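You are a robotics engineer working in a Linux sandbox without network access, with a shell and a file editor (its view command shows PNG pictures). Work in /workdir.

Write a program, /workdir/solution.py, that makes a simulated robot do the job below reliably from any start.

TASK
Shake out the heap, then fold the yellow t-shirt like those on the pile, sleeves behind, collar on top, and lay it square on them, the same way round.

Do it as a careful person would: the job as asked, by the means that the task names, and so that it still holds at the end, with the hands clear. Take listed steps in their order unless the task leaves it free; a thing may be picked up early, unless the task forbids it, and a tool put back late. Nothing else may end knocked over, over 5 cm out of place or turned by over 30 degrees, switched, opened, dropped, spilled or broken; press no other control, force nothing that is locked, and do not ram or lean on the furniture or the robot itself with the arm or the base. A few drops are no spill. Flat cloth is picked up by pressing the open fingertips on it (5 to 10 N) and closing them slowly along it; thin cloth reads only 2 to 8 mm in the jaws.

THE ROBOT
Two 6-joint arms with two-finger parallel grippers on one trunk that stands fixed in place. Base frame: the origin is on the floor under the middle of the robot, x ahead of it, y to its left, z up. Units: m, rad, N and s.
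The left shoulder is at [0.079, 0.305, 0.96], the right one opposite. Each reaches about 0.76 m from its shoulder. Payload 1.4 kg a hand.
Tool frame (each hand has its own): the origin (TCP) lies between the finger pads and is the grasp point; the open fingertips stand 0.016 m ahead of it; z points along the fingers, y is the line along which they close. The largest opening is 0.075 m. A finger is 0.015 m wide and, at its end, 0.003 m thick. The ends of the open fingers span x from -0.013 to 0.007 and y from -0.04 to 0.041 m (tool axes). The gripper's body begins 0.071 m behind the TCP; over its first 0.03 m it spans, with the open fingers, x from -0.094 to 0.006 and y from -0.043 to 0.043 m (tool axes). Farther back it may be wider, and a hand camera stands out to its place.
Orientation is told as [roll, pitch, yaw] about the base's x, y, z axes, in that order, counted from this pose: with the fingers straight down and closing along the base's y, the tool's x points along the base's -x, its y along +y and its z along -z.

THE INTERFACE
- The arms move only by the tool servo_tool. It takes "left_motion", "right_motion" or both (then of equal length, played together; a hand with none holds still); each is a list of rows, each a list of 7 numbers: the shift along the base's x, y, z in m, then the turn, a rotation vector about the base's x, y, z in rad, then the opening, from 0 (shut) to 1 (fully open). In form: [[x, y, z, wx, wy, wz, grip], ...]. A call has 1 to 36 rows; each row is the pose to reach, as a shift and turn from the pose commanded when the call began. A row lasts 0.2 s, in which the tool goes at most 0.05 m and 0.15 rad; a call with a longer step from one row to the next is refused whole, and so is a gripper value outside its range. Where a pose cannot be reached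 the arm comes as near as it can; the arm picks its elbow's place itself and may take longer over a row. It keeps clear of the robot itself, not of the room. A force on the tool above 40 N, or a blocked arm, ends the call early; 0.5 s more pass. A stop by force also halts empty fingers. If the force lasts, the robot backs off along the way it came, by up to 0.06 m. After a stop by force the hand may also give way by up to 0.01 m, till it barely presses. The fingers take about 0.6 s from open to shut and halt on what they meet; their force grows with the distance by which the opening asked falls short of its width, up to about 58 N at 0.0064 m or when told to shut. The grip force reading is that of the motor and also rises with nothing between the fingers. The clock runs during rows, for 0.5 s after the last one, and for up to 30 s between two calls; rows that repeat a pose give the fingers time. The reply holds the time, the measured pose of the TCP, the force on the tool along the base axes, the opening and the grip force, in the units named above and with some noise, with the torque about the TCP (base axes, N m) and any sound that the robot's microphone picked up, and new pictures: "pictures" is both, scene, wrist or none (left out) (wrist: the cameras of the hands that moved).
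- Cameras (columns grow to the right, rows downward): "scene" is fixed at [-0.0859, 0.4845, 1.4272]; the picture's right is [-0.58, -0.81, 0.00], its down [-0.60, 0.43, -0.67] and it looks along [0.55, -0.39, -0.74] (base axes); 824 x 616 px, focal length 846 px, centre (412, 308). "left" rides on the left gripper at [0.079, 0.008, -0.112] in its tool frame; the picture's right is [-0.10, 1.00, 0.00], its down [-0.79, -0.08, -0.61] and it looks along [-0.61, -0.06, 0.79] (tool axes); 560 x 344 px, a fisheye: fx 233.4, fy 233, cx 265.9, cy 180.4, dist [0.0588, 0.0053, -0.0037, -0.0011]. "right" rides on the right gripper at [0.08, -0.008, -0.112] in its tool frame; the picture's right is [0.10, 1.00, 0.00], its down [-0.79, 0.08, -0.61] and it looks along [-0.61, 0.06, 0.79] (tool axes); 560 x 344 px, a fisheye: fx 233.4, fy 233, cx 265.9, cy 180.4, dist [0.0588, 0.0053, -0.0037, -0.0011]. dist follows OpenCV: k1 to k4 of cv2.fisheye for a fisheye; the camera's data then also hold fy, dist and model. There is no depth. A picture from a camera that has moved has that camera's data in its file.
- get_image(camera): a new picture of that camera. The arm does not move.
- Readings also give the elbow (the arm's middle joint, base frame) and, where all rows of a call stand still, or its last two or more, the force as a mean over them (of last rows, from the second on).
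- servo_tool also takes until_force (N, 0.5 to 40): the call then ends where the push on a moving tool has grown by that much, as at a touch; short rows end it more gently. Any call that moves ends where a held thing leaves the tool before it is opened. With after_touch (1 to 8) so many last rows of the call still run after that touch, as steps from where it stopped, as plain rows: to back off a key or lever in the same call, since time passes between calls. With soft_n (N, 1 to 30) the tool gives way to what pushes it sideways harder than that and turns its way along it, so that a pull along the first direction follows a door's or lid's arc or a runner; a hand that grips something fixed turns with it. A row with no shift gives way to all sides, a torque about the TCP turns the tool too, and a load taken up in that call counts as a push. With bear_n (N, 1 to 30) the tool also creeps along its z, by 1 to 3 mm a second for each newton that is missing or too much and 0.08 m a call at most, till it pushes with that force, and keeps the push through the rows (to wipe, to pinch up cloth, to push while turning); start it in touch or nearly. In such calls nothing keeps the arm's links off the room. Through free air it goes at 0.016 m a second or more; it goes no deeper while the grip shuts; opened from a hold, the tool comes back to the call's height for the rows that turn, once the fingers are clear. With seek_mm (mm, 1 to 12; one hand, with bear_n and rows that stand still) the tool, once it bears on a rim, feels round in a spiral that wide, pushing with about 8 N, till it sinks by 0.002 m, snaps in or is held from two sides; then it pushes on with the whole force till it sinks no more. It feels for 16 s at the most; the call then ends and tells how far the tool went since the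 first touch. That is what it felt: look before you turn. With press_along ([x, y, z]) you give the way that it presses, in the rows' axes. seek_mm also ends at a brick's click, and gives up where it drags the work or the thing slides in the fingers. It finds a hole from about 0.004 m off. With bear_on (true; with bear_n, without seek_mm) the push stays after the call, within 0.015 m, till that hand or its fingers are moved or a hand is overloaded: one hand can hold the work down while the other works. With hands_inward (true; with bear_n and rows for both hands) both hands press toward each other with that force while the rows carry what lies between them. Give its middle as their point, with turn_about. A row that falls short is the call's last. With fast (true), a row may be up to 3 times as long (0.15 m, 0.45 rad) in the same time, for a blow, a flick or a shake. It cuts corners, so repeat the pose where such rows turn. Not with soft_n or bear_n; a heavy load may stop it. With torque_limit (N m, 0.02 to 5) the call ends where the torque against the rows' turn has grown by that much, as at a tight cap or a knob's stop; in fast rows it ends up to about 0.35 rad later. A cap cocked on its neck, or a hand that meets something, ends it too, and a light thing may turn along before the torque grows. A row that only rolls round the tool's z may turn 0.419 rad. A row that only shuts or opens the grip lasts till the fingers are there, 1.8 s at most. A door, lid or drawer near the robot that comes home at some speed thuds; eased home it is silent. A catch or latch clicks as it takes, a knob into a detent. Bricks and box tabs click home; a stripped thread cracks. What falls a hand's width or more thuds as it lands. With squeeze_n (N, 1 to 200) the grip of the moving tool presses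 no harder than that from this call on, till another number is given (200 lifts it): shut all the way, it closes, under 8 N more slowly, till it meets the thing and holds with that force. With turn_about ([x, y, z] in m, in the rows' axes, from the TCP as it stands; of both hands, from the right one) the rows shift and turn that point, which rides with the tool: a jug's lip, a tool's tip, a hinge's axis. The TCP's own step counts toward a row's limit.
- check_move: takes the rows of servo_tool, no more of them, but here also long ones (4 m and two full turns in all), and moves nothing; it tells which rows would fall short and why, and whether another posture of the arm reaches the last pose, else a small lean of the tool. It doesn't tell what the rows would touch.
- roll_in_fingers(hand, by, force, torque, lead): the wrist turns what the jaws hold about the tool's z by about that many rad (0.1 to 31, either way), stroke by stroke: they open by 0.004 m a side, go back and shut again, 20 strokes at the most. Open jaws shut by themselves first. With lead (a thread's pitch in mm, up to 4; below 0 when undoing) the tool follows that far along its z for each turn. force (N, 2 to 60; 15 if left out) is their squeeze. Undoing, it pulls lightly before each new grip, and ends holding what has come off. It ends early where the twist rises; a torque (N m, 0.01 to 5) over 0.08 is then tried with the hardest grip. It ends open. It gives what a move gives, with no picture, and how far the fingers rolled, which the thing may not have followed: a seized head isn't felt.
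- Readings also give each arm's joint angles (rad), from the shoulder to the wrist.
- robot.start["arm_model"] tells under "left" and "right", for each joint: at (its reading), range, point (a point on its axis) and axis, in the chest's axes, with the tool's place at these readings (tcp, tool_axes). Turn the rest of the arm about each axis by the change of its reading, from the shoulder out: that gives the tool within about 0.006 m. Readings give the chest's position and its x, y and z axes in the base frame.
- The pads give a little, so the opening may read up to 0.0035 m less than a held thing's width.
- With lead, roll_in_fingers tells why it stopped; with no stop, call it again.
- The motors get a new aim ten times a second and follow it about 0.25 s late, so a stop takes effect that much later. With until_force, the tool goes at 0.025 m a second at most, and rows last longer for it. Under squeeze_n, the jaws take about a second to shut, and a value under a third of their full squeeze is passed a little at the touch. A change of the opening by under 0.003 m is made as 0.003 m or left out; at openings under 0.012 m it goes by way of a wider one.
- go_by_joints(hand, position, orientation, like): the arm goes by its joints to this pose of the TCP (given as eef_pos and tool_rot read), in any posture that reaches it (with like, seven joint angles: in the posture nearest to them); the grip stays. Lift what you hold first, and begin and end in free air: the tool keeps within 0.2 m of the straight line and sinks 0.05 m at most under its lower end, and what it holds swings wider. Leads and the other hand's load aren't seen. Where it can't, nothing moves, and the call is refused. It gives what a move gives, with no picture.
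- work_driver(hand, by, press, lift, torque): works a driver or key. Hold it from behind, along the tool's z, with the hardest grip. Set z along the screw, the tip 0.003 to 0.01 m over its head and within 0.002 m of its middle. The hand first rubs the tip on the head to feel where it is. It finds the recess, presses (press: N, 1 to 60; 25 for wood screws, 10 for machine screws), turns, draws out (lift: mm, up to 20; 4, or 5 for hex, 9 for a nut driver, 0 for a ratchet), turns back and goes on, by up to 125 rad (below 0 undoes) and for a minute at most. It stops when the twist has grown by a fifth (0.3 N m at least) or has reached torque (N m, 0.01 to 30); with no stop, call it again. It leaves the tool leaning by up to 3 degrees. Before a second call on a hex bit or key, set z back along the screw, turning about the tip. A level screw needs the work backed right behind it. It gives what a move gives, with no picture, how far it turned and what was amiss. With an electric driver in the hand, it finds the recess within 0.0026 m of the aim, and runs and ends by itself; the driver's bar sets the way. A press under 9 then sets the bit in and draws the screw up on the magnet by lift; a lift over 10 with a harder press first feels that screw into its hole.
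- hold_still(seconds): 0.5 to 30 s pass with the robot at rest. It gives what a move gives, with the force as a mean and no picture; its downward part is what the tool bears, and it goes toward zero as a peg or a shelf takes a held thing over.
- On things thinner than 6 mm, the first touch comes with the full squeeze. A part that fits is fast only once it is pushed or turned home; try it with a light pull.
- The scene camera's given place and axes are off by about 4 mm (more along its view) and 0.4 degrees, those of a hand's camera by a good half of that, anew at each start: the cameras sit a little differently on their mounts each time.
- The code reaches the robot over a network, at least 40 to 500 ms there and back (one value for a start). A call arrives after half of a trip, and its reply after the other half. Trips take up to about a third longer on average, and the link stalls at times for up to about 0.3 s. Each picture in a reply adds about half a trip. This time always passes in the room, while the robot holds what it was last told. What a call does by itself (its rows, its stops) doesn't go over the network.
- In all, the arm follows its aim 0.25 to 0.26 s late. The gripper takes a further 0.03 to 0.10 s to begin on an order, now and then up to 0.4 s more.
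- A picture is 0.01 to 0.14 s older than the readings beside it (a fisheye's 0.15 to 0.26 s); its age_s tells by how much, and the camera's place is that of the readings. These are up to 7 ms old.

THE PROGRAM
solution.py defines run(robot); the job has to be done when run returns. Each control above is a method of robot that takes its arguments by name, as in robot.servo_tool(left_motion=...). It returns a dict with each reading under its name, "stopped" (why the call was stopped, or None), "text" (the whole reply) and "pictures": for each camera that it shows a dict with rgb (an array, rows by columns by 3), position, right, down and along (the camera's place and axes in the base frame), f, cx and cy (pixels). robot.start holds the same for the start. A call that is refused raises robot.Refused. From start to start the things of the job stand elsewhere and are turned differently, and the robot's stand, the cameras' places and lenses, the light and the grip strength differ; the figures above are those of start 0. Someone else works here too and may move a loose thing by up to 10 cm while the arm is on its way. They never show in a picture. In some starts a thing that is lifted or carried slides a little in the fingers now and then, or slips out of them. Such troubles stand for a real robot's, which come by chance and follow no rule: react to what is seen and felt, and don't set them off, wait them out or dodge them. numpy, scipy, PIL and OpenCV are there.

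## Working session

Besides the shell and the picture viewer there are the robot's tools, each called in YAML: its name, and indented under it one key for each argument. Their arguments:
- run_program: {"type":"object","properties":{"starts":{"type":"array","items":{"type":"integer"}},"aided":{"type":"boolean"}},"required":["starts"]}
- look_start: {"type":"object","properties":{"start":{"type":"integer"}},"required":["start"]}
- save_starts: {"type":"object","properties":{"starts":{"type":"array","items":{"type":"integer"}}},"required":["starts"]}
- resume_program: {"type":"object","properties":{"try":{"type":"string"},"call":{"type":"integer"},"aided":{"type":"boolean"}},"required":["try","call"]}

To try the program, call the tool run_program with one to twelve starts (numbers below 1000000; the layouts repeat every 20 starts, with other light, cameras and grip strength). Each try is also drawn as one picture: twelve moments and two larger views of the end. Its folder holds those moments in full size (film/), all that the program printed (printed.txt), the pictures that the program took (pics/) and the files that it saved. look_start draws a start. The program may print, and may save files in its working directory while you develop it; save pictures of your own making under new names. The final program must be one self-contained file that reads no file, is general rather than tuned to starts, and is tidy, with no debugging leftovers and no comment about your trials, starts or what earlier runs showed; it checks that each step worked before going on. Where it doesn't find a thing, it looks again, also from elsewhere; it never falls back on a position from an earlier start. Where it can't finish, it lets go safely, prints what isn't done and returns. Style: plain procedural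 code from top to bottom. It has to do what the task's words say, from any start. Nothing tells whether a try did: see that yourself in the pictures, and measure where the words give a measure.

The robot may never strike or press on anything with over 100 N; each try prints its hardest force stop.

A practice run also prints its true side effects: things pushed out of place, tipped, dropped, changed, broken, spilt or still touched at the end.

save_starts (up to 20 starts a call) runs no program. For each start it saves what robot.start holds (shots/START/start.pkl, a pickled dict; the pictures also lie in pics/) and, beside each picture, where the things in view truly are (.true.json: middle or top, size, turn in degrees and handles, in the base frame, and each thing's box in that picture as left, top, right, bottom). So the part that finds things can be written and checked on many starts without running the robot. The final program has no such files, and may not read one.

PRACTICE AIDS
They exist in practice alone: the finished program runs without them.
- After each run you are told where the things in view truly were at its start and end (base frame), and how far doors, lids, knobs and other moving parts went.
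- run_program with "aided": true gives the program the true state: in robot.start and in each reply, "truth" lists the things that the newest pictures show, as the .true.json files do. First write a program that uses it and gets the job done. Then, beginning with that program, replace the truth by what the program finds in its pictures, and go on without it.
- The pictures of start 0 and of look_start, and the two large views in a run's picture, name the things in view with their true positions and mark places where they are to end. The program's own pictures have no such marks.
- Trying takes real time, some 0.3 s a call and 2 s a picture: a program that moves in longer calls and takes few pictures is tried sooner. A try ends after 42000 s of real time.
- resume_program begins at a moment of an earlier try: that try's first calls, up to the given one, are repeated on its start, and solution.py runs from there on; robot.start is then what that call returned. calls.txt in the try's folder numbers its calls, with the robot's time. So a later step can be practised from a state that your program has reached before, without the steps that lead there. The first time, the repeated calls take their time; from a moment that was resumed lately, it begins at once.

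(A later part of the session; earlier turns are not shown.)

```bash
cd /workdir/dev; cat m1*; ls
```

```text
"""Shakes out the yellow t-shirt, folds it and lays it on the pile.

The shirt is lifted, shaken and laid out until it lies flat on its front. Both sides are folded
onto its back and the hem onto the shoulders. It is then turned over and drawn onto the pile.
"""
import itertools
import math
import pickle  #DEV
import time  #DEV

import cv2
import numpy as np
from scipy.optimize import least_squares
from scipy.spatial.transform import Rotation
np.set_printoptions(precision=3, suppress=True, linewidth=200)  #DEV

# The robot
HANDS = ("left", "right")
BASE = {"left": np.array([0.06, 0.3, 0.96]), "right": np.array([0.06, -0.3, 0.96])}
LOW = np.array([-2.5, -1.5, 0.06, -1.51, -1.5, -2.03])
HIGH = np.array([2.5, 2.03, 3.03, 1.51, 1.5, 2.03])
UP = np.array([0.0, 0.0, 1.0])
DOWN = np.diag([-1.0, 1.0, -1.0])
TOOL = np.array([0.044, 0.0, 0.1663])
WIDEST = 0.075
BEAM = (np.array([-0.166, -0.435, 0.8]), np.array([0.166, 0.435, 0.86]))
SHELL = np.array([[x, side * y, z, radius] for side in (1, -1) for x, y, z, radius in (
    (0.005, 0.02, 0.01, 0.002), (0.004, 0.03, -0.043, 0.005), (-0.039, 0.018, -0.034, 0.015), (0.091, 0, -0.119, 0.01),
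    (-0.004, 0.035, -0.065, 0.01), (-0.076, 0.025, -0.067, 0.023), (-0.049, 0, -0.144, 0.026))])
TIPS = np.array([[0.007, 0, 0.016], [-0.013, 0, 0.016]])
HULL = np.array([[x, y, -0.071] for x in (-0.094, 0.006) for y in (-0.055, 0, 0.055)]
                + [[x, y, -0.035] for x in (-0.045, 0.007) for y in (-0.05, 0, 0.05)]
                + [[x, y, z] for x in (0.062, 0.1) for y in (-0.022, 0.022) for z in (-0.095, -0.13)])
FINGER = np.array([[0.008, -0.001, 0.018], [0.008, 0.005, 0.018], [-0.014, -0.001, 0.018], [-0.014, 0.005, 0.018],
                   [0.008, -0.001, -0.065], [0.008, 0.03, -0.045], [0.008, 0.03, -0.065], [-0.07, -0.001, -0.05],
                   [-0.07, 0.03, -0.05]])
PALM = np.array([[x, y, z] for x in (0.008, -0.02, -0.09) for y in (-0.046, 0.046) for z in (-0.06, -0.085)])
LOOKOUT = np.array([-0.12, -0.04, 1.02, 1.38, -0.07, -1.88])
LEANS = sorted(itertools.product(np.arange(-2, 2, 0.08), repeat=2), key=np.linalg.norm)[:1400]

# The table and the shirts
TABLE_Z = 0.74
WALL = (np.array([0.7071, -0.7071]), 0.575)
PILE_Z = 0.782
SHIRT_WIDTH, SHIRT_LENGTH = 0.31, 0.425
FOLDED_WIDTH, FOLDED_LENGTH = 0.189, 0.229
PRINT_OFFSET = 0.035

# The map of the table as seen from above
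CELL = 0.002
CORNER = np.array([-0.25, -0.25])
GRID = np.stack(np.meshgrid(np.arange(-0.25, 0.95, CELL), np.arange(-0.25, 1.1, CELL)), -1)

S = {}


class Trouble(Exception):
    """A step did not work."""


def log(*a):  #DEV
    with open("log.txt", "a") as f:  #DEV
        print(*a, file=f)  #DEV
#DEV
#DEV
# ---------------------------------------------------------------- geometry

def rot(v):
    return cv2.Rodrigues(np.asarray(v, float))[0]


def rotvec(R):
    return Rotation.from_matrix(R).as_rotvec()


def norm(v):
    return np.linalg.norm(v, axis=-1)


def unit(v):
    return np.asarray(v, float) / (norm(v) + 1e-12)


def wrap(a):
    return (a + np.pi) % (2 * np.pi) - np.pi


def at(xy, z):
    return np.array([xy[0], xy[1], z])


def heading(a):
    return np.stack([np.cos(a), np.sin(a)], -1)


def bearing(v):
    return math.atan2(v[1], v[0])


def left_of(v):
    return np.stack([-v[..., 1], v[..., 0]], -1)


def local(points, frame):
    """A frame is an origin and a direction; gives how far the points lie to its left and along it."""
    return (points - frame[0]) @ np.array([left_of(frame[1]), frame[1]]).T


def world(points, frame):
    return frame[0] + np.asarray(points) @ np.array([left_of(frame[1]), frame[1]])


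def off_pile(points, pile):
    """How far the points lie outside of the pile's edges."""
    return norm(np.maximum(np.abs(local(points, pile)) - [FOLDED_WIDTH / 2, FOLDED_LENGTH / 2], 0))


# ---------------------------------------------------------------- the arms

def forward(hand, q):
    out = at(heading(q[0]), 0)
    a = q[1] + q[2] + q[3]
    upper, fore, last, across = (math.sin(b) * out + math.cos(b) * UP
                                 for b in (q[1], q[1] + q[2] - 0.24, a, a + np.pi / 2))
    wrist = BASE[hand] + 0.02 * out + 0.264 * upper + 0.2522 * fore + 0.074 * last
    R = np.column_stack([across, np.cross(UP, out), last]) @ rot([-q[4], 0, 0]) @ rot([0, 0, q[5]])
    return wrist + R @ TOOL, R


def inverse(hand, p, R):
    """The joint angles for a pose, whatever their ranges."""
    w = p - R @ TOOL - BASE[hand]
    az = bearing(w)
    out, side = at(heading(az), 0), at(heading(az + np.pi / 2), 0)
    a = math.atan2(R[:, 2] @ out, R[2, 2])
    if a < -0.6:
        a += 2 * np.pi
    across = math.cos(a) * out - math.sin(a) * UP
    r, h = w @ out - 0.02 - 0.074 * math.sin(a), w[2] - 0.074 * math.cos(a)
    c = min(1, max(-1, (r * r + h * h - 0.264 ** 2 - 0.2522 ** 2) / (2 * 0.264 * 0.2522)))
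    bend = math.acos(c)
    first = math.atan2(r, h) - math.atan2(0.2522 * math.sin(bend), 0.264 + 0.2522 * c)
    return np.array([az, first, bend + 0.24, a - first - bend - 0.24, math.asin(min(1, max(-1, R[:, 2] @ side))),
                     math.atan2(-(across @ R[:, 1]), across @ R[:, 0])])


def azimuth(hand, p):
    return bearing(p[:2] - BASE[hand][:2])


def posed(yaw, lean):
    """The tool turned by yaw, its fingers leaning toward the level vector lean by its length."""
    return rot([lean[1], -lean[0], 0]) @ rot(yaw * UP) @ DOWN


def split(R):
    """The yaw and the lean of an orientation."""
    lean = unit(R[:2, 2]) * math.acos(np.clip(-R[2, 2], -1, 1))
    return bearing((rot([-lean[1], lean[0], 0]) @ R @ DOWN)[:, 0]), lean


def room(p, R):
    """How far the gripper stays from the beam, the shoulders and the wall."""
    x, y, z = balls = (p + SHELL[:, :3] @ R.T).T
    to_beam = norm(np.maximum(np.maximum(BEAM[0] - balls.T, balls.T - BEAM[1]), 0))
    to_shoulder = norm(np.column_stack([x, np.abs(y), np.maximum(z - 0.02, 0.96)]) - BASE["left"]) - 0.065
    return (np.min([to_beam, to_shoulder, WALL[1] - WALL[0] @ [x, y]], 0) - SHELL[:, 3]).min()


def allowed(hand, p, R, floor=TABLE_Z, slack=0.0):
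    """Whether the arm reaches the pose with the gripper clear of the table, the wall and the robot."""
    q = inverse(hand, p, R)
    return (q[2] > 0.4 + 14 * slack and np.all(q > LOW + slack) and np.all(q < HIGH - slack)
            and p[2] + (HULL @ R[2]).min() > floor + 0.012 and room(p, R) > 0.008 + 0.7 * slack)


def clearance(poses):
    """About how much room is left between the two arms."""
    parts = []
    for hand, (p, R) in poses.items():
        q = inverse(hand, p, R)
        elbow = BASE[hand] + at((0.02 + 0.264 * math.sin(q[1])) * heading(q[0]), 0.264 * math.cos(q[1]))
        joints = [BASE[hand], elbow, p - R @ TOOL, p + R @ [-0.044, 0, -0.09]]
        links = np.vstack([np.linspace(a, b, 10) for a, b in zip(joints, joints[1:])])
        parts.append((np.vstack([links, p + HULL @ R.T]), np.r_[[0.035] * len(links), [0] * len(HULL)]))
    (a, thick_a), (b, thick_b) = parts
    return (norm(a[:, None] - b) - thick_a[:, None] - thick_b).min()


def pose_at(hand, p, yaw, lean=(0, 0), slack=0.01):
    """A pose at p, or else just above it, with the yaw and the lean nearest to those wished."""
    az = azimuth(hand, p)
    yaw = az + np.clip(wrap(yaw - az), -1.8, 1.8)
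    for rise in np.arange(0, 0.1, 0.015):
        for extra in LEANS:
            R = posed(yaw, np.add(lean, extra))
            if allowed(hand, p + rise * UP, R, slack=slack):
                return p + rise * UP, R
    raise Trouble("a place is out of reach")


def turned_yaw(hand, p, turn):
    """The yaw at p for a hand that turns by so much on its way there, as far as its wrist allows."""
    here, R = measured(hand)
    roll = wrap(split(R)[0] - azimuth(hand, here)) + turn + azimuth(hand, here) - azimuth(hand, p)
    return azimuth(hand, p) + np.clip(roll, -1.8, 1.8)


def lifted(hand, pose, rise):
    return pose_at(hand, pose[0] + rise * UP, *split(pose[1]))


def stance(hand, spot, way, opening, z, lean=(0, 0), roll=0.0):
    """The pose with one fingertip on the spot and the other one behind it, as nearly along way as can be.

    The finger behind stands a little lower, so that it scoops the cloth toward the other one.
    """
    best = None
    az = azimuth(hand, spot)
    for off, flip in itertools.product(np.arange(-1.4, 1.41, 0.1), (0, np.pi)):
        axis = heading(bearing(way) + off)
        yaw = az + wrap(bearing(axis) + np.pi / 2 + flip - az)
        wish = heading(yaw) @ lean
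        for tilt in sorted(np.arange(-0.8, 0.81, 0.05), key=lambda t: abs(t - wish)):
            cost = abs(off) + 0.6 * abs(tilt - wish) + 0.15 * abs(yaw - az - roll)
            if best and cost >= best[0]:
                break
            R = rot(0.04 * np.cross(at(axis, 0), UP)) @ posed(yaw, tilt * heading(yaw))
            tips = TIPS @ R.T
            lowest = np.average(tips, 0, np.exp(-(tips[:, 2] - tips[:, 2].min()) / 0.004))
            p = at(spot - opening / 2 * axis - lowest[:2], z - tips[:, 2].min())
            if (allowed(hand, p, R, slack=0.02) and allowed(hand, p + 0.04 * UP, R)
                    and allowed(hand, p + 0.02 * R[:, 2], R, floor=0, slack=0.01)
                    and allowed(hand, p + 0.02 * R[:, 2] + at(opening / 2 * axis, 0), R, floor=0, slack=0.01)):
                best = (cost, p, R, axis)
                break
    return best and best[1:]


def measured(hand):
    reply = S["reply"]
    return np.array(reply[hand + "_eef_pos"]), Rotation.from_euler("xyz", reply[hand + "_tool_rot"]).as_matrix() @ DOWN


def fingertips(hand):
    p, R = measured(hand)
    return p + 0.016 * R[:, 2]


def holds(hand):
    return S["grip"][hand] == 0 and 0.0012 < S["reply"][hand + "_opening"] < 0.035


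def play(paths, rest=0, **options):
    """paths: hand -> rows of place, orientation and grip. So many rows of rest follow."""
    count = max(map(len, paths.values())) + rest
    paths = {h: [(*S["origin"][h], None)] + rows + rows[-1:] * (count - len(rows)) for h, rows in paths.items()}
    for i in range(0, count, 36):
        motions = {}
        for h, rows in paths.items():
            p0, R0, _ = rows[i]
            motions[h + "_motion"] = [[*map(float, p - p0), *map(float, rotvec(R @ R0.T)), float(g)]
                                      for p, R, g in rows[i + 1:i + 37]]
            S["grip"][h] = motions[h + "_motion"][-1][-1]
        t0 = time.time()  #DEV
        try:
            S["reply"] = S["robot"].servo_tool(**motions, **options)
        except S["robot"].Refused as refusal:
            raise Trouble(f"a move was refused: {refusal}")
        for h, rows in paths.items():  #DEV
            r, m, (p, R, g) = S["reply"], measured(h), rows[i + 1:i + 37][-1]  #DEV
            log("  t=%.1f (%.0fs)" % (r["t"], time.time() - t0), h, "to", p, "y%.1f" % split(R)[0], np.round(split(R)[1], 1), "err", m[0] - p, rotvec(m[1] @ R.T), "F", r[h + "_force"], "open", r[h + "_opening"], r["stopped"] or "", [v for k, v in r.items() if k.startswith(h + " hand")] or "", r.get("sound", ""))  #DEV
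        if "bear_n" in options: log("   TEXT", S["reply"]["text"].split("t: ")[0][:400].replace("\n", " "), [k for k in S["reply"] if not k.startswith(("left_", "right_", "chest"))])  #DEV
        for h, rows in paths.items():
            S["origin"][h] = measured(h)
            if "bear_n" in options and not S["reply"]["stopped"]:
                # Friction holds a pressing hand off its command, and the next move counts from that command.
                p, R, _ = rows[-1]
                S["origin"][h] = (p + (measured(h)[0] - p) @ R[:, 2] * R[:, 2], R)
        if S["reply"]["stopped"]:
            raise Trouble(f"a move was stopped: {S['reply']['stopped']}")


def line(a, b, grip, step=0.04, least=1):
    turn = rotvec(b[1] @ a[1].T)
    n = max(least, math.ceil(norm(b[0] - a[0]) / step), math.ceil(norm(turn) / 0.13))
    return [(a[0] + (b[0] - a[0]) * k / n, rot(turn * k / n) @ a[1], grip) for k in range(1, n + 1)]


def into_rows(paths, grip, step):
    """Cuts finely drawn paths of equal length into the rows of a move."""
    costs = [[max(norm(b[0] - a[0]) / step, norm(rotvec(b[1] @ a[1].T)) / 0.14, 1e-6) for a, b in zip(path, path[1:])]
             for path in paths.values()]
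    clock = np.concatenate([[0], np.cumsum(np.max(costs, 0))])
    marks = np.interp(np.linspace(0, clock[-1], math.ceil(clock[-1]) + 1)[1:], clock, np.arange(len(clock)))
    rows = {h: [] for h in paths}
    for (h, path), mark in itertools.product(paths.items(), marks):
        i = min(int(mark), len(path) - 2)
        (p, R), (p1, R1) = path[i:i + 2]
        rows[h].append((p + (p1 - p) * (mark - i), rot(rotvec(R1 @ R.T) * (mark - i)) @ R, grip))
    return rows


def swing(hand, goal, grip):
    """Rows that take an empty hand to the goal by its joints."""
    start = S["origin"][hand]
    joints = np.linspace(inverse(hand, *start), inverse(hand, *goal), 25)[1:-1]
    return into_rows({hand: [start] + [forward(hand, q) for q in joints] + [goal]}, grip, 0.047)[hand]


def carry_path(hand, points, R_end, counts):
    """Poses through the points that lean outward as far as the arm needs."""
    p0, R0 = S["origin"][hand]
    (yaw0, lean0), (yaw1, lean1) = split(R0), split(R_end)
    yaw0 = azimuth(hand, p0) + wrap(yaw0 - azimuth(hand, p0))
    yaw1 = azimuth(hand, points[-1]) + wrap(yaw1 - azimuth(hand, points[-1]))
    legs = [np.linspace(a, b, n + 1)[1:] for a, b, n in zip([p0] + points, points, counts)]
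    places = np.vstack([p0] + legs)
    outward = np.array([azimuth(hand, p) for p in places])
    yaws = np.clip(np.linspace(yaw0, yaw1, len(places)), outward - 1.9, outward + 1.9)
    leans = np.linspace(lean0, lean1, len(places))
    needs = [0]
    for p, yaw, lean, out in zip(places[1:], yaws[1:], leans[1:], heading(outward[1:])):
        fitting = (e + 0.03 * (e > 0) for e in np.arange(0, 2.1, 0.04) if allowed(hand, p, posed(yaw, lean + e * out)))
        needs.append(next(fitting, needs[-1]))
    gone = np.concatenate([[0], np.cumsum(norm(np.diff(places, axis=0)))])
    path = [(p0, R0)]
    for p, yaw, lean, out, need, s in list(zip(places, yaws, leans, heading(outward), needs, gone))[1:]:
        early = min(np.max(needs - 3 * np.abs(gone - s)), 6 * s, 6 * (gone[-1] - s))
        R = posed(yaw, lean + max(early, need) * out)
        path.append((p, R if allowed(hand, p, R) else posed(yaw, lean + need * out)))
    return path


def move_held(rows, **options):
    play(rows, **options)
    if not all(map(holds, rows)):
        raise Trouble("the shirt slipped out of the fingers")


def carry(plans, step=0.047):
    """plans: hand -> (places on the way, last pose). The hands pass their places together."""
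    points = {h: [*via, end[0]] for h, (via, end) in plans.items()}
    legs = np.max([norm(np.diff([measured(h)[0]] + points[h], axis=0)) for h in plans], 0)
    counts = np.maximum(np.ceil(legs / 0.012).astype(int), 2)
    move_held(into_rows({h: carry_path(h, points[h], end[1], counts) for h, (_, end) in plans.items()}, 0, step))


act2.py
base.py
brief.sh
devlog.py
ed.py
fake.py
fake2.py
geo.py
lib.py
lib2.py
m1.py
m2.py
m3.py
m4.py
mk.sh
mont.py
motion.py
near.py
old
pack.py
raw.py
shapes.py
sol019.py
story.py
tops.py
tow.py
vision.py
x_pinch.py
x_probe.py
zoom.py
```

```bash
cd /workdir/dev; cat m2.py
```

```text
# ---------------------------------------------------------------- seeing

def cells(xy):
    return (np.asarray(xy) - CORNER) / CELL


def disc(radius):
    size = 2 * round(radius / CELL) + 1
    return cv2.getStructuringElement(cv2.MORPH_ELLIPSE, (size, size))


def grown(mask, radius):
    return cv2.dilate(mask.astype(np.uint8), disc(radius)) > 0


def sample(image, points):
    where = cells(points).astype(np.float32)
    return cv2.remap(image.astype(np.float32), where[..., 0], where[..., 1], cv2.INTER_LINEAR)


def project(cam, points, widest=1.08):
    x, y, z = np.moveaxis((points - cam["position"]) @ cam["axes"], -1, 0)
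    r = np.hypot(x, y) + 1e-9
    a = np.arctan2(r, z)
    bent = np.where(a < widest, a * np.polyval([*cam["dist"][::-1], 1], a * a), 50) / r
    return np.stack([cam["cx"] + cam["f"] * bent * x, cam["cy"] + cam["fy"] * bent * y], -1)


def picture(hand, tag=""):
    """A new picture from the hand's camera, with the gripper blacked out."""
    reply = S["robot"].get_image(camera=hand)
    keep(hand, tag, reply)  #DEV
    cam = dict(reply["pictures"][hand])
    p, R = measured(hand)
    cam.update(rgb=np.maximum(cam["rgb"], 1), position=np.array(cam["position"]), tcp=p,
               axes=np.column_stack([cam["right"], cam["down"], cam["along"]]))
    finger = FINGER + [0, S["reply"][hand + "_opening"] / 2, 0]
    for part in (finger, finger * [1, -1, 1], PALM):
        cv2.fillConvexPoly(cam["rgb"], cv2.convexHull(np.int32(project(cam, p + part @ R.T, 3))), (0, 0, 0))
    return cam


def from_above(cam, z, turn=(0, 0, 0)):
    """The picture as a map, if all lay at the height z and the hand were off by turn (camera axes)."""
    points = (np.dstack([GRID, np.full(GRID.shape[:2], z)]) - cam["tcp"]) @ rot(cam["axes"] @ turn) + cam["tcp"]
    pixels = project(cam, points).astype(np.float32)
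    top = cv2.remap(cam["rgb"], pixels[..., 0], pixels[..., 1], cv2.INTER_LINEAR)
    return top * ~grown(top.max(-1) == 0, CELL)[..., None]


def colours(top):
    """Masks of the yellow cloth, the bare wood, the blue print and pale things."""
    rgb = cv2.GaussianBlur(top.astype(np.float32), (0, 0), 0.8) + 4
    red, green = np.log(rgb[..., 0] / rgb[..., 1]), np.log(rgb[..., 1] / rgb[..., 2])
    score = green - 2 * red
    lit = (rgb.max(-1) > 28) & (top.max(-1) > 0)
    warm = lit & (red > 0.14) & (green > 0.18) & (score < 0.15)
    cast, warmth = -0.15, 0.7
    if warm.sum() > 500:
        cast, warmth = np.clip(np.median(score[warm]), -0.35, 0.05), np.median((red + green)[warm])
    sure = lit & (score > cast + 0.45) & (green > 0.6)
    margin = np.clip(0.36 * (np.median(score[sure]) - cast), 0.22, 0.45) if sure.sum() > 100 else 0.35
    yellow = lit & (score > cast + margin) & (green > 0.42) & (red > -0.1)
    blue = lit & (red < -0.2) & (green < 0.25) & (rgb[..., 1] > 50)
    pale = lit & ~blue & (red + green < warmth - 0.33) & (rgb[..., 1] > 70)
    return dict(yellow=yellow, blue=blue, pale=pale, wood=lit & ~yellow & ~pale & (red > 0.14) & (green > 0.18))


def largest(mask):
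    """The outline of the mask's largest patch, and the patch with its holes filled."""
    mask = cv2.morphologyEx(mask.astype(np.uint8), cv2.MORPH_OPEN, disc(0.003))
    found = cv2.findContours(mask, cv2.RETR_EXTERNAL, cv2.CHAIN_APPROX_NONE)[0]
    if not found:
        return np.zeros((0, 2)), mask > 0
    best = max(found, key=cv2.contourArea)
    return best[:, 0] * CELL + CORNER, cv2.drawContours(np.zeros_like(mask), [best], -1, 1, -1) > 0


def read_view(cams, z):
    """A map from pictures of the lookout posture, with the shirt's patch and outline."""
    turn = np.linalg.solve(S["weight"], S["evidence"])
    top = from_above(cams[0], z, turn)
    for cam in cams[1:]:
        top = np.where(top.any(-1, keepdims=True), top, from_above(cam, z, turn))
    view = dict(colours(top), cam=cams[0], z=z, turn=turn, unseen=~top.any(-1))
    view["top"] = top  #DEV
    patch = largest(view["yellow"])[1]
    view["outline"], view["patch"] = largest(view["yellow"] | (view["blue"] & grown(patch, 0.02)))
    return view


def shift_of(view, cam, xy, reach):
    """How far the cloth round xy lies in a close picture from where the view has it, and how well the two agree."""
    close = colours(from_above(cam, view["z"]))
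    steps = np.arange(-0.11, 0.111, CELL)
    wider = np.arange(-0.11 - reach, 0.111 + reach, CELL)
    window, area = (np.stack(np.meshgrid(s, s), -1) for s in (steps, wider))
    votes = sample(close["yellow"] | close["blue"], xy + window) - sample(close["wood"], xy + window)
    votes *= np.exp(-0.5 * (norm(window) / 0.05) ** 2).astype(np.float32)
    fit = cv2.matchTemplate(2 * sample(view["patch"], xy + area) - 1, votes, cv2.TM_CCORR)
    shifts = window[0, 0] - area[:fit.shape[0], :fit.shape[1]]
    best = np.unravel_index(np.argmax(fit - 200 * (norm(shifts) / reach) ** 2), fit.shape)
    return shifts[best], fit[best] / (np.abs(votes).sum() + 1)


def learn(view, xy, shift, doubt):
    """Refines the estimate of how far the hand is really turned in the lookout posture."""
    cam, point = view["cam"], at(xy, view["z"])
    ray = point - cam["position"]
    moves = np.cross(cam["axes"].T, point - cam["tcp"])
    J = (moves - np.outer(moves[:, 2] / ray[2], ray))[:, :2].T
    S["weight"] = S["weight"] + J.T @ J / doubt ** 2
    S["evidence"] = S["evidence"] + J.T @ (shift + J @ view["turn"]) / doubt ** 2


def share(mask, frame, across, along):
    """The part of a rectangle in the frame that the mask covers."""
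    return sample(mask, world(np.stack(np.meshgrid(np.linspace(*across, 40), np.linspace(*along, 40)), -1), frame)).mean()


def find_tips(view):
    """The corners and ends of the cloth, sharpest first: place, the way into the cloth, and bluntness."""
    outline, kernel = view["outline"], disc(0.035).astype(np.float32)
    blunt = sample(cv2.filter2D(view["patch"].astype(np.float32), -1, kernel / kernel.sum()), outline[None])[0]
    cloth = GRID[view["patch"]]
    tips = []
    for i in np.argsort(blunt):
        near = norm(outline - outline[i]) < 0.025
        if (blunt[i] < 0.42 or not tips) and blunt[i] <= blunt[near].min() and all(norm(outline[i] - t[0]) > 0.02 for t in tips):
            tips.append((outline[i], unit(cloth[norm(cloth - outline[i]) < 0.05].mean(0) - outline[i]), blunt[i]))
    return tips


def find_hem(view, tips):
    """The frame on the middle of the hem that points into the shirt, and the hem's width; or None."""
    best, patch = None, view["patch"]
    for (right, _, blunt_right), (left, _, blunt_left) in itertools.permutations(tips, 2):
        half = norm(left - right) / 2
        if not 0.115 < half < 0.175:
            continue
        frame = ((left + right) / 2, -left_of(unit(left - right)))
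        middle = (0.03 - half, half - 0.03)
        body = share(patch, frame, middle, (0.025, 0.13)) - share(patch, frame, (-half, half), (-0.06, -0.02))
        straight = share(patch, frame, middle, (0.003, 0.015)) - share(patch, frame, middle, (-0.015, -0.003))
        beside = max(share(patch, frame, (s * (half + 0.025), s * (half + 0.06)), (-0.03, 0.12)) for s in (1, -1))
        score = body + 0.3 * straight - 0.6 * beside - 3 * abs(2 * half - SHIRT_WIDTH) - max(blunt_left, blunt_right)
        if body > 0.5: log("   hem?", right, left, "score %.2f body %.2f straight %.2f beside %.2f width %.3f" % (score, body, straight, beside, 2 * half))  #DEV
        if body > 0.85 and score > (best[0] if best else 0.66):
            best = (score, frame, 2 * half)
    return best and best[1:]


def square_up(view, frame, sides):
    """Fits the frame to the hem and to the given sides of the shirt."""
    for window in (0.04, 0.025, 0.015):
        u, w = local(view["outline"], frame).T
        rows, gaps = [[1, 0, 0], [0, 1, 0], [0, 0, 0.5]], [0, 0, 0]
        for i in np.flatnonzero((np.abs(u) < 0.08 + 0.02 * len(sides)) & (np.abs(w) < window)):
            rows.append([0, 1, -u[i]])
            gaps.append(w[i])
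        for side in sides:
            for i in np.flatnonzero((np.abs(u - side * SHIRT_WIDTH / 2) < window) & (w > 0.03) & (w < 0.21)):
                rows.append([1, 0, w[i]])
                gaps.append(u[i] - side * SHIRT_WIDTH / 2)
        across, along, turn = np.linalg.lstsq(np.array(rows), np.array(gaps), rcond=None)[0]
        frame = (world([across, along], frame), heading(bearing(frame[1]) + turn))
    return frame


def outermost(view, frame, side, along):
    """The point of the outline that lies farthest out on one side, within a stretch of the frame."""
    u, w = local(view["outline"], frame).T
    inside = (w > along[0]) & (w < along[1])
    if not inside.any():
        raise Trouble("the shirt is not where it lay")
    far = np.max(side * u[inside])
    return np.array([side * far, np.median(w[inside & (side * u > far - 0.005)])])


def ends_at(view, frame, across):
    """Where the cloth begins and ends along the frame, on a line parallel to it."""
    u, w = local(view["outline"], frame).T
    w = w[np.abs(u - across) < 0.008]
    if not len(w):
        raise Trouble("the shirt is not where it lay")
    return w.min(), w.max()


def print_of(view, cloth):
    """The middle and the area of the blue print that lies on the given cloth."""
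    count, labels, stats, middles = cv2.connectedComponentsWithStats(view["blue"].astype(np.uint8))
    for i in 1 + np.argsort(-stats[1:, cv2.CC_STAT_AREA])[:6]:
        blob = labels == i
        if cloth[grown(blob, 0.016) & ~grown(blob, 0.008)].mean() > 0.6:
            return middles[i] * CELL + CORNER, stats[i, cv2.CC_STAT_AREA] * CELL ** 2
    return None, 0.0


def fit_folded(votes, guesses, reach):
    """The frame, near one of the guesses, of the folded shirt's rectangle that takes in the most votes."""
    steps = np.arange(-0.13 - reach, 0.13 + reach, CELL)
    window = np.stack(np.meshgrid(steps, steps), -1)
    size = tuple(2 * round(s / 2 / CELL) + 1 for s in (FOLDED_WIDTH, FOLDED_LENGTH))
    best = None
    for guess in guesses:
        score = cv2.GaussianBlur(cv2.blur(sample(votes, world(window, guess)), size), (0, 0), 3)
        score -= 0.01 * (norm(window) / reach) ** 2 + (norm(window) > reach)
        i = np.unravel_index(score.argmax(), score.shape)
        if best is None or score[i] > best[0]:
            best = (score[i], (world(window[i], guess), guess[1]))
    return best


def find_folded(view, colour):
    """The frame on the middle of a folded shirt of that colour that points to its collar; or None."""
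    spot, area = print_of(view, view[colour])
    if area < 0.001:
        return None
    votes = (view[colour] | view["blue"]) * 1.0 - view["wood"]
    ways = heading(np.radians(np.arange(0, 360, 6)))
    _, frame = fit_folded(votes, [(spot + PRINT_OFFSET * way, way) for way in ways], 0.02)
    ways = heading(bearing(frame[1]) + np.radians(np.arange(-6, 6.1, 0.5)))
    score, frame = fit_folded(votes, [(frame[0], way) for way in ways], 0.03)
    log("FOLDED", colour, frame, "score %.2f print" % score, local(spot, frame), area)  #DEV
    return frame if score > 0.6 else None
```

```bash
cd /workdir/dev; cat devlog.py m3.py
```

```text
def keep(hand, tag, r):  #DEV
    for t in r.get("truth") or []:  #DEV
        if t["name"].startswith("yellow"): S["truth"] = t  #DEV
        if "white" in t["name"]: S["true pile"] = t  #DEV
    S["n"] = S.get("n", 0) + 1  #DEV
    r = {**S["reply"], **r}  #DEV
    d = dict(hand=hand, cam=r["pictures"][hand], truth=r.get("truth"), tag=tag, t=r["t"], eps=np.linalg.solve(S["weight"], S["evidence"]), weight=S["weight"], evidence=S["evidence"], pile=S.get("true pile"), frame=S.get("frame"))  #DEV
    if hand != "scene": d.update(pose=measured(hand), q=r[hand + "_joint angles"], opening=r[hand + "_opening"])  #DEV
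    pickle.dump(d, open("shot_%03d_%03d_%s_%s.pkl" % (S["n"], int(r["t"]), hand, tag), "wb"))  #DEV
    t = S.get("truth", {})  #DEV
    if tag not in ("hover", "shut"): log("SNAP", S["n"], tag, hand, t.get("own_corners"), t.get("neck"), t.get("lies_open"), t.get("top_z"))  #DEV
#DEV
#DEV
def snap(hand, tag):  #DEV
    keep(hand, tag, S["robot"].get_image(camera=hand))  #DEV
#DEV
#DEV
# ---------------------------------------------------------------- looking and handling

def parking():
    return {"right": swing("right", pose_at("right", np.array([0.38, -0.23, 0.98]), 0.3), 0.1)}


def look(spin, tag=""):
    """A picture from the left arm's lookout posture, turned by spin, with the right arm out of the way."""
    play({"left": swing("left", forward("left", LOOKOUT + [spin, 0, 0, 0, 0, 0]), 0.1), **parking()}, rest=2)
    return picture("left", tag)


def spin_for(xy):
    return float(np.clip(azimuth("left", xy) + 0.25, 0, 2.1))


def overview(tag, z=TABLE_Z + 0.004, spin=0.0):
    """A map with the whole shirt on it, from as many sides as that takes."""
    cams = []
    for extra in (0, 0.4, -0.35, 0.9, 1.6):
        cams.append(look(min(spin + extra, 2.3), tag if not cams else "more"))
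        view = read_view(cams, z)
        found = view["patch"].sum() * CELL ** 2 > 0.01
        if found and (len(cams) > 2 or not (grown(view["patch"], 0.006) & view["unseen"]).any()):
            return view
    raise Trouble("the shirt is not to be seen")


def ground(xy):
    return PILE_Z if S["pile"] and off_pile(xy, S["pile"]) < 0.01 else TABLE_Z


def pinch(view, grasps, opening=0.04, bite=0.022, lean=0.0, rolls=None, doubt=0.01):
    """grasps: hand -> (a point on the cloth's edge, the way into the cloth). Gives each hand's correction of the view."""
    grip = opening / WIDEST
    middle = np.mean([edge for edge, _ in grasps.values()], 0)
    shifts = {h: np.zeros(2) for h in grasps}

    def stance_of(h):
        edge, way = grasps[h]
        spot = edge + shifts[h] + bite * way
        found = stance(h, spot, way, opening, ground(spot), lean * unit(middle - edge), rolls[h] if rolls else 0)
        if not found:
            raise Trouble("the shirt's edge is out of reach")
        return found

    rows = {}
    for h in grasps:
        pose = stance_of(h)[:2]
        high = lifted(h, pose, 0.11)
        rows[h] = swing(h, high, grip) + line(high, lifted(h, pose, 0.06), grip, 0.03)
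        log("PINCH", h, grasps[h], split(pose[1]))  #DEV
    play(rows, rest=1)
    for h, (edge, _) in grasps.items():
        shifts[h], agreement = shift_of(view, picture(h, "hover"), edge, 0.08)
        log("shift", h, shifts[h], "agree %.2f" % agreement)  #DEV
        if norm(shifts[h]) > 0.025:
            play({h: line(measured(h), lifted(h, stance_of(h)[:2], 0.06), grip, 0.02)}, rest=1)
            shifts[h], agreement = shift_of(view, picture(h, "hover"), edge, 0.08)
            log("shift again", h, shifts[h], "agree %.2f" % agreement)  #DEV
        if agreement < 0.5:
            raise Trouble("the shirt is not where it lay")
        learn(view, edge, shifts[h], doubt if h == "left" else 2 * doubt)
    log("eps", np.linalg.solve(S["weight"], S["evidence"]))  #DEV
    empty = list(grasps)
    for press in (5, 7, 9):
        stances = {h: stance_of(h) for h in empty}
        play({h: line(measured(h), (p - 0.008 * R[:, 2], R), grip, 0.025, least=3) for h, (p, R, _) in stances.items()})
        play({h: [(p + 0.004 * R[:, 2] + at(axis, 0) * opening / 2 * slid, R, grip * (1 - shut))
                  for slid, shut in ((0, 0), (0, 0), (0, 0), (0.5, 0.25), (0.75, 0.5), (1, 0.75), (1, 1))]
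              for h, (p, R, axis) in stances.items()}, bear_n=press)
        empty = [h for h in empty if not holds(h)]
        if not empty:
            return shifts
        log("EMPTY", empty)  #DEV
        for h in empty: snap(h, "empty")  #DEV
        play({h: line(S["origin"][h], lifted(h, measured(h), 0.04), grip, least=3) for h in empty})
        bite += 0.008
    raise Trouble("the fingers got no hold on the shirt")


def release(hands, away=(0, 0), opening=0.035):
    rows, grip = {}, opening / WIDEST
    for h in hands:
        p, R = S["origin"][h]
        out = pose_at(h, p - (0.025 + 0.04 * norm(R[:2, 2])) * R[:, 2] + at(away, 0), *split(R))
        rows[h] = [(p + k * 0.001 * UP, R, grip) for k in (1, 2, 3)]
        rows[h] += line(rows[h][-1], out, grip, 0.02) + line(out, lifted(h, out, 0.08), grip)
    play(rows)


def let_go():
    """Puts down what the hands still hold and takes them up from the table."""
    for _ in range(3):
        try:
            high = [h for h in HANDS if holds(h) and fingertips(h)[2] > ground(fingertips(h)[:2]) + 0.08]
            plans = {}
            for h in high:
                p, R = measured(h)
                xy = [max(p[0], 0.26), p[1]] if p[1] < 0.5 else p[:2]
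                plans[h] = ([], pose_at(h, at(xy, ground(xy) + 0.05), split(R)[0]))
            if plans:
                carry(plans)
            busy = [h for h in HANDS if S["grip"][h] == 0 or fingertips(h)[2] < TABLE_Z + 0.09]
            if busy:
                release(busy)
            return
        except Trouble as trouble:
            print("While letting go:", trouble)
    play({h: [(*S["origin"][h], 0.5)] * 3 for h in HANDS})


def lay(tops, ends):
    """Lifts the shirt to the tops, shakes it there and draws it out over the table to the ends."""
    hands = list(tops)

    def yaw_for(h, places):
        if len(hands) == 1:
            return 0.0
        now = measured("left")[0] - measured("right")[0]
        return turned_yaw(h, places[h], wrap(bearing(places["left"] - places["right"]) - bearing(now)))

    drag = np.mean([ends[h] - tops[h][:2] for h in hands], 0)
    high = {h: pose_at(h, tops[h], yaw_for(h, tops)) for h in hands}
    low = {h: pose_at(h, at(ends[h], TABLE_Z + 0.028), yaw_for(h, ends), -0.5 * unit(drag)) for h in hands}
    carry({h: ([measured(h)[0] + 0.1 * UP], high[h]) for h in hands})
    jerk = at(0.06 * unit(drag), -0.1)
    move_held({h: [(p + k * jerk, R, 0) for k in (1, 1, 0, 0, 1, 1, 0, 0, 0)] for h, (p, R) in high.items()}, fast=True)
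    snap("scene", "hang")  #DEV
    carry({h: ([at(tops[h], TABLE_Z + 0.028 + 0.9 * norm(drag))], low[h]) for h in hands})
    return unit(drag)


def both(middle, across, span):
    """Places for the two hands, span apart on a line in the direction across."""
    reach = np.zeros(len(middle))
    reach[:2] = span / 2 * heading(across)
    return {"left": middle + reach, "right": middle - reach}


def turn_over(hands, move, rise=0.8, height=0.016, lean=0.6, step=0.03):
    """Carries the held edge in an arc by move and ends at that height over where it lay."""
    plans, way = {}, unit(move)
    for h in hands:
        R, tip = measured(h)[1], fingertips(h)
        yaw, tilt = split(R)
        kept = tilt - (tilt @ way) * way if len(hands) > 1 else np.zeros(2)
        R_end = pose_at(h, tip + at(move, height + 0.016), yaw, kept - lean * way)[1]
        points = [tip + at((1 - math.cos(a)) / 2 * move, rise * norm(move) / 2 * math.sin(a) + height * a / np.pi)
                  - 0.016 * unit(R[:, 2] + (R_end - R)[:, 2] * a / np.pi) for a in np.linspace(0, np.pi, 7)[1:]]
        plans[h] = (points[:-1], pose_at(h, points[-1], yaw, split(R_end)[1]))
    carry(plans, step)
```

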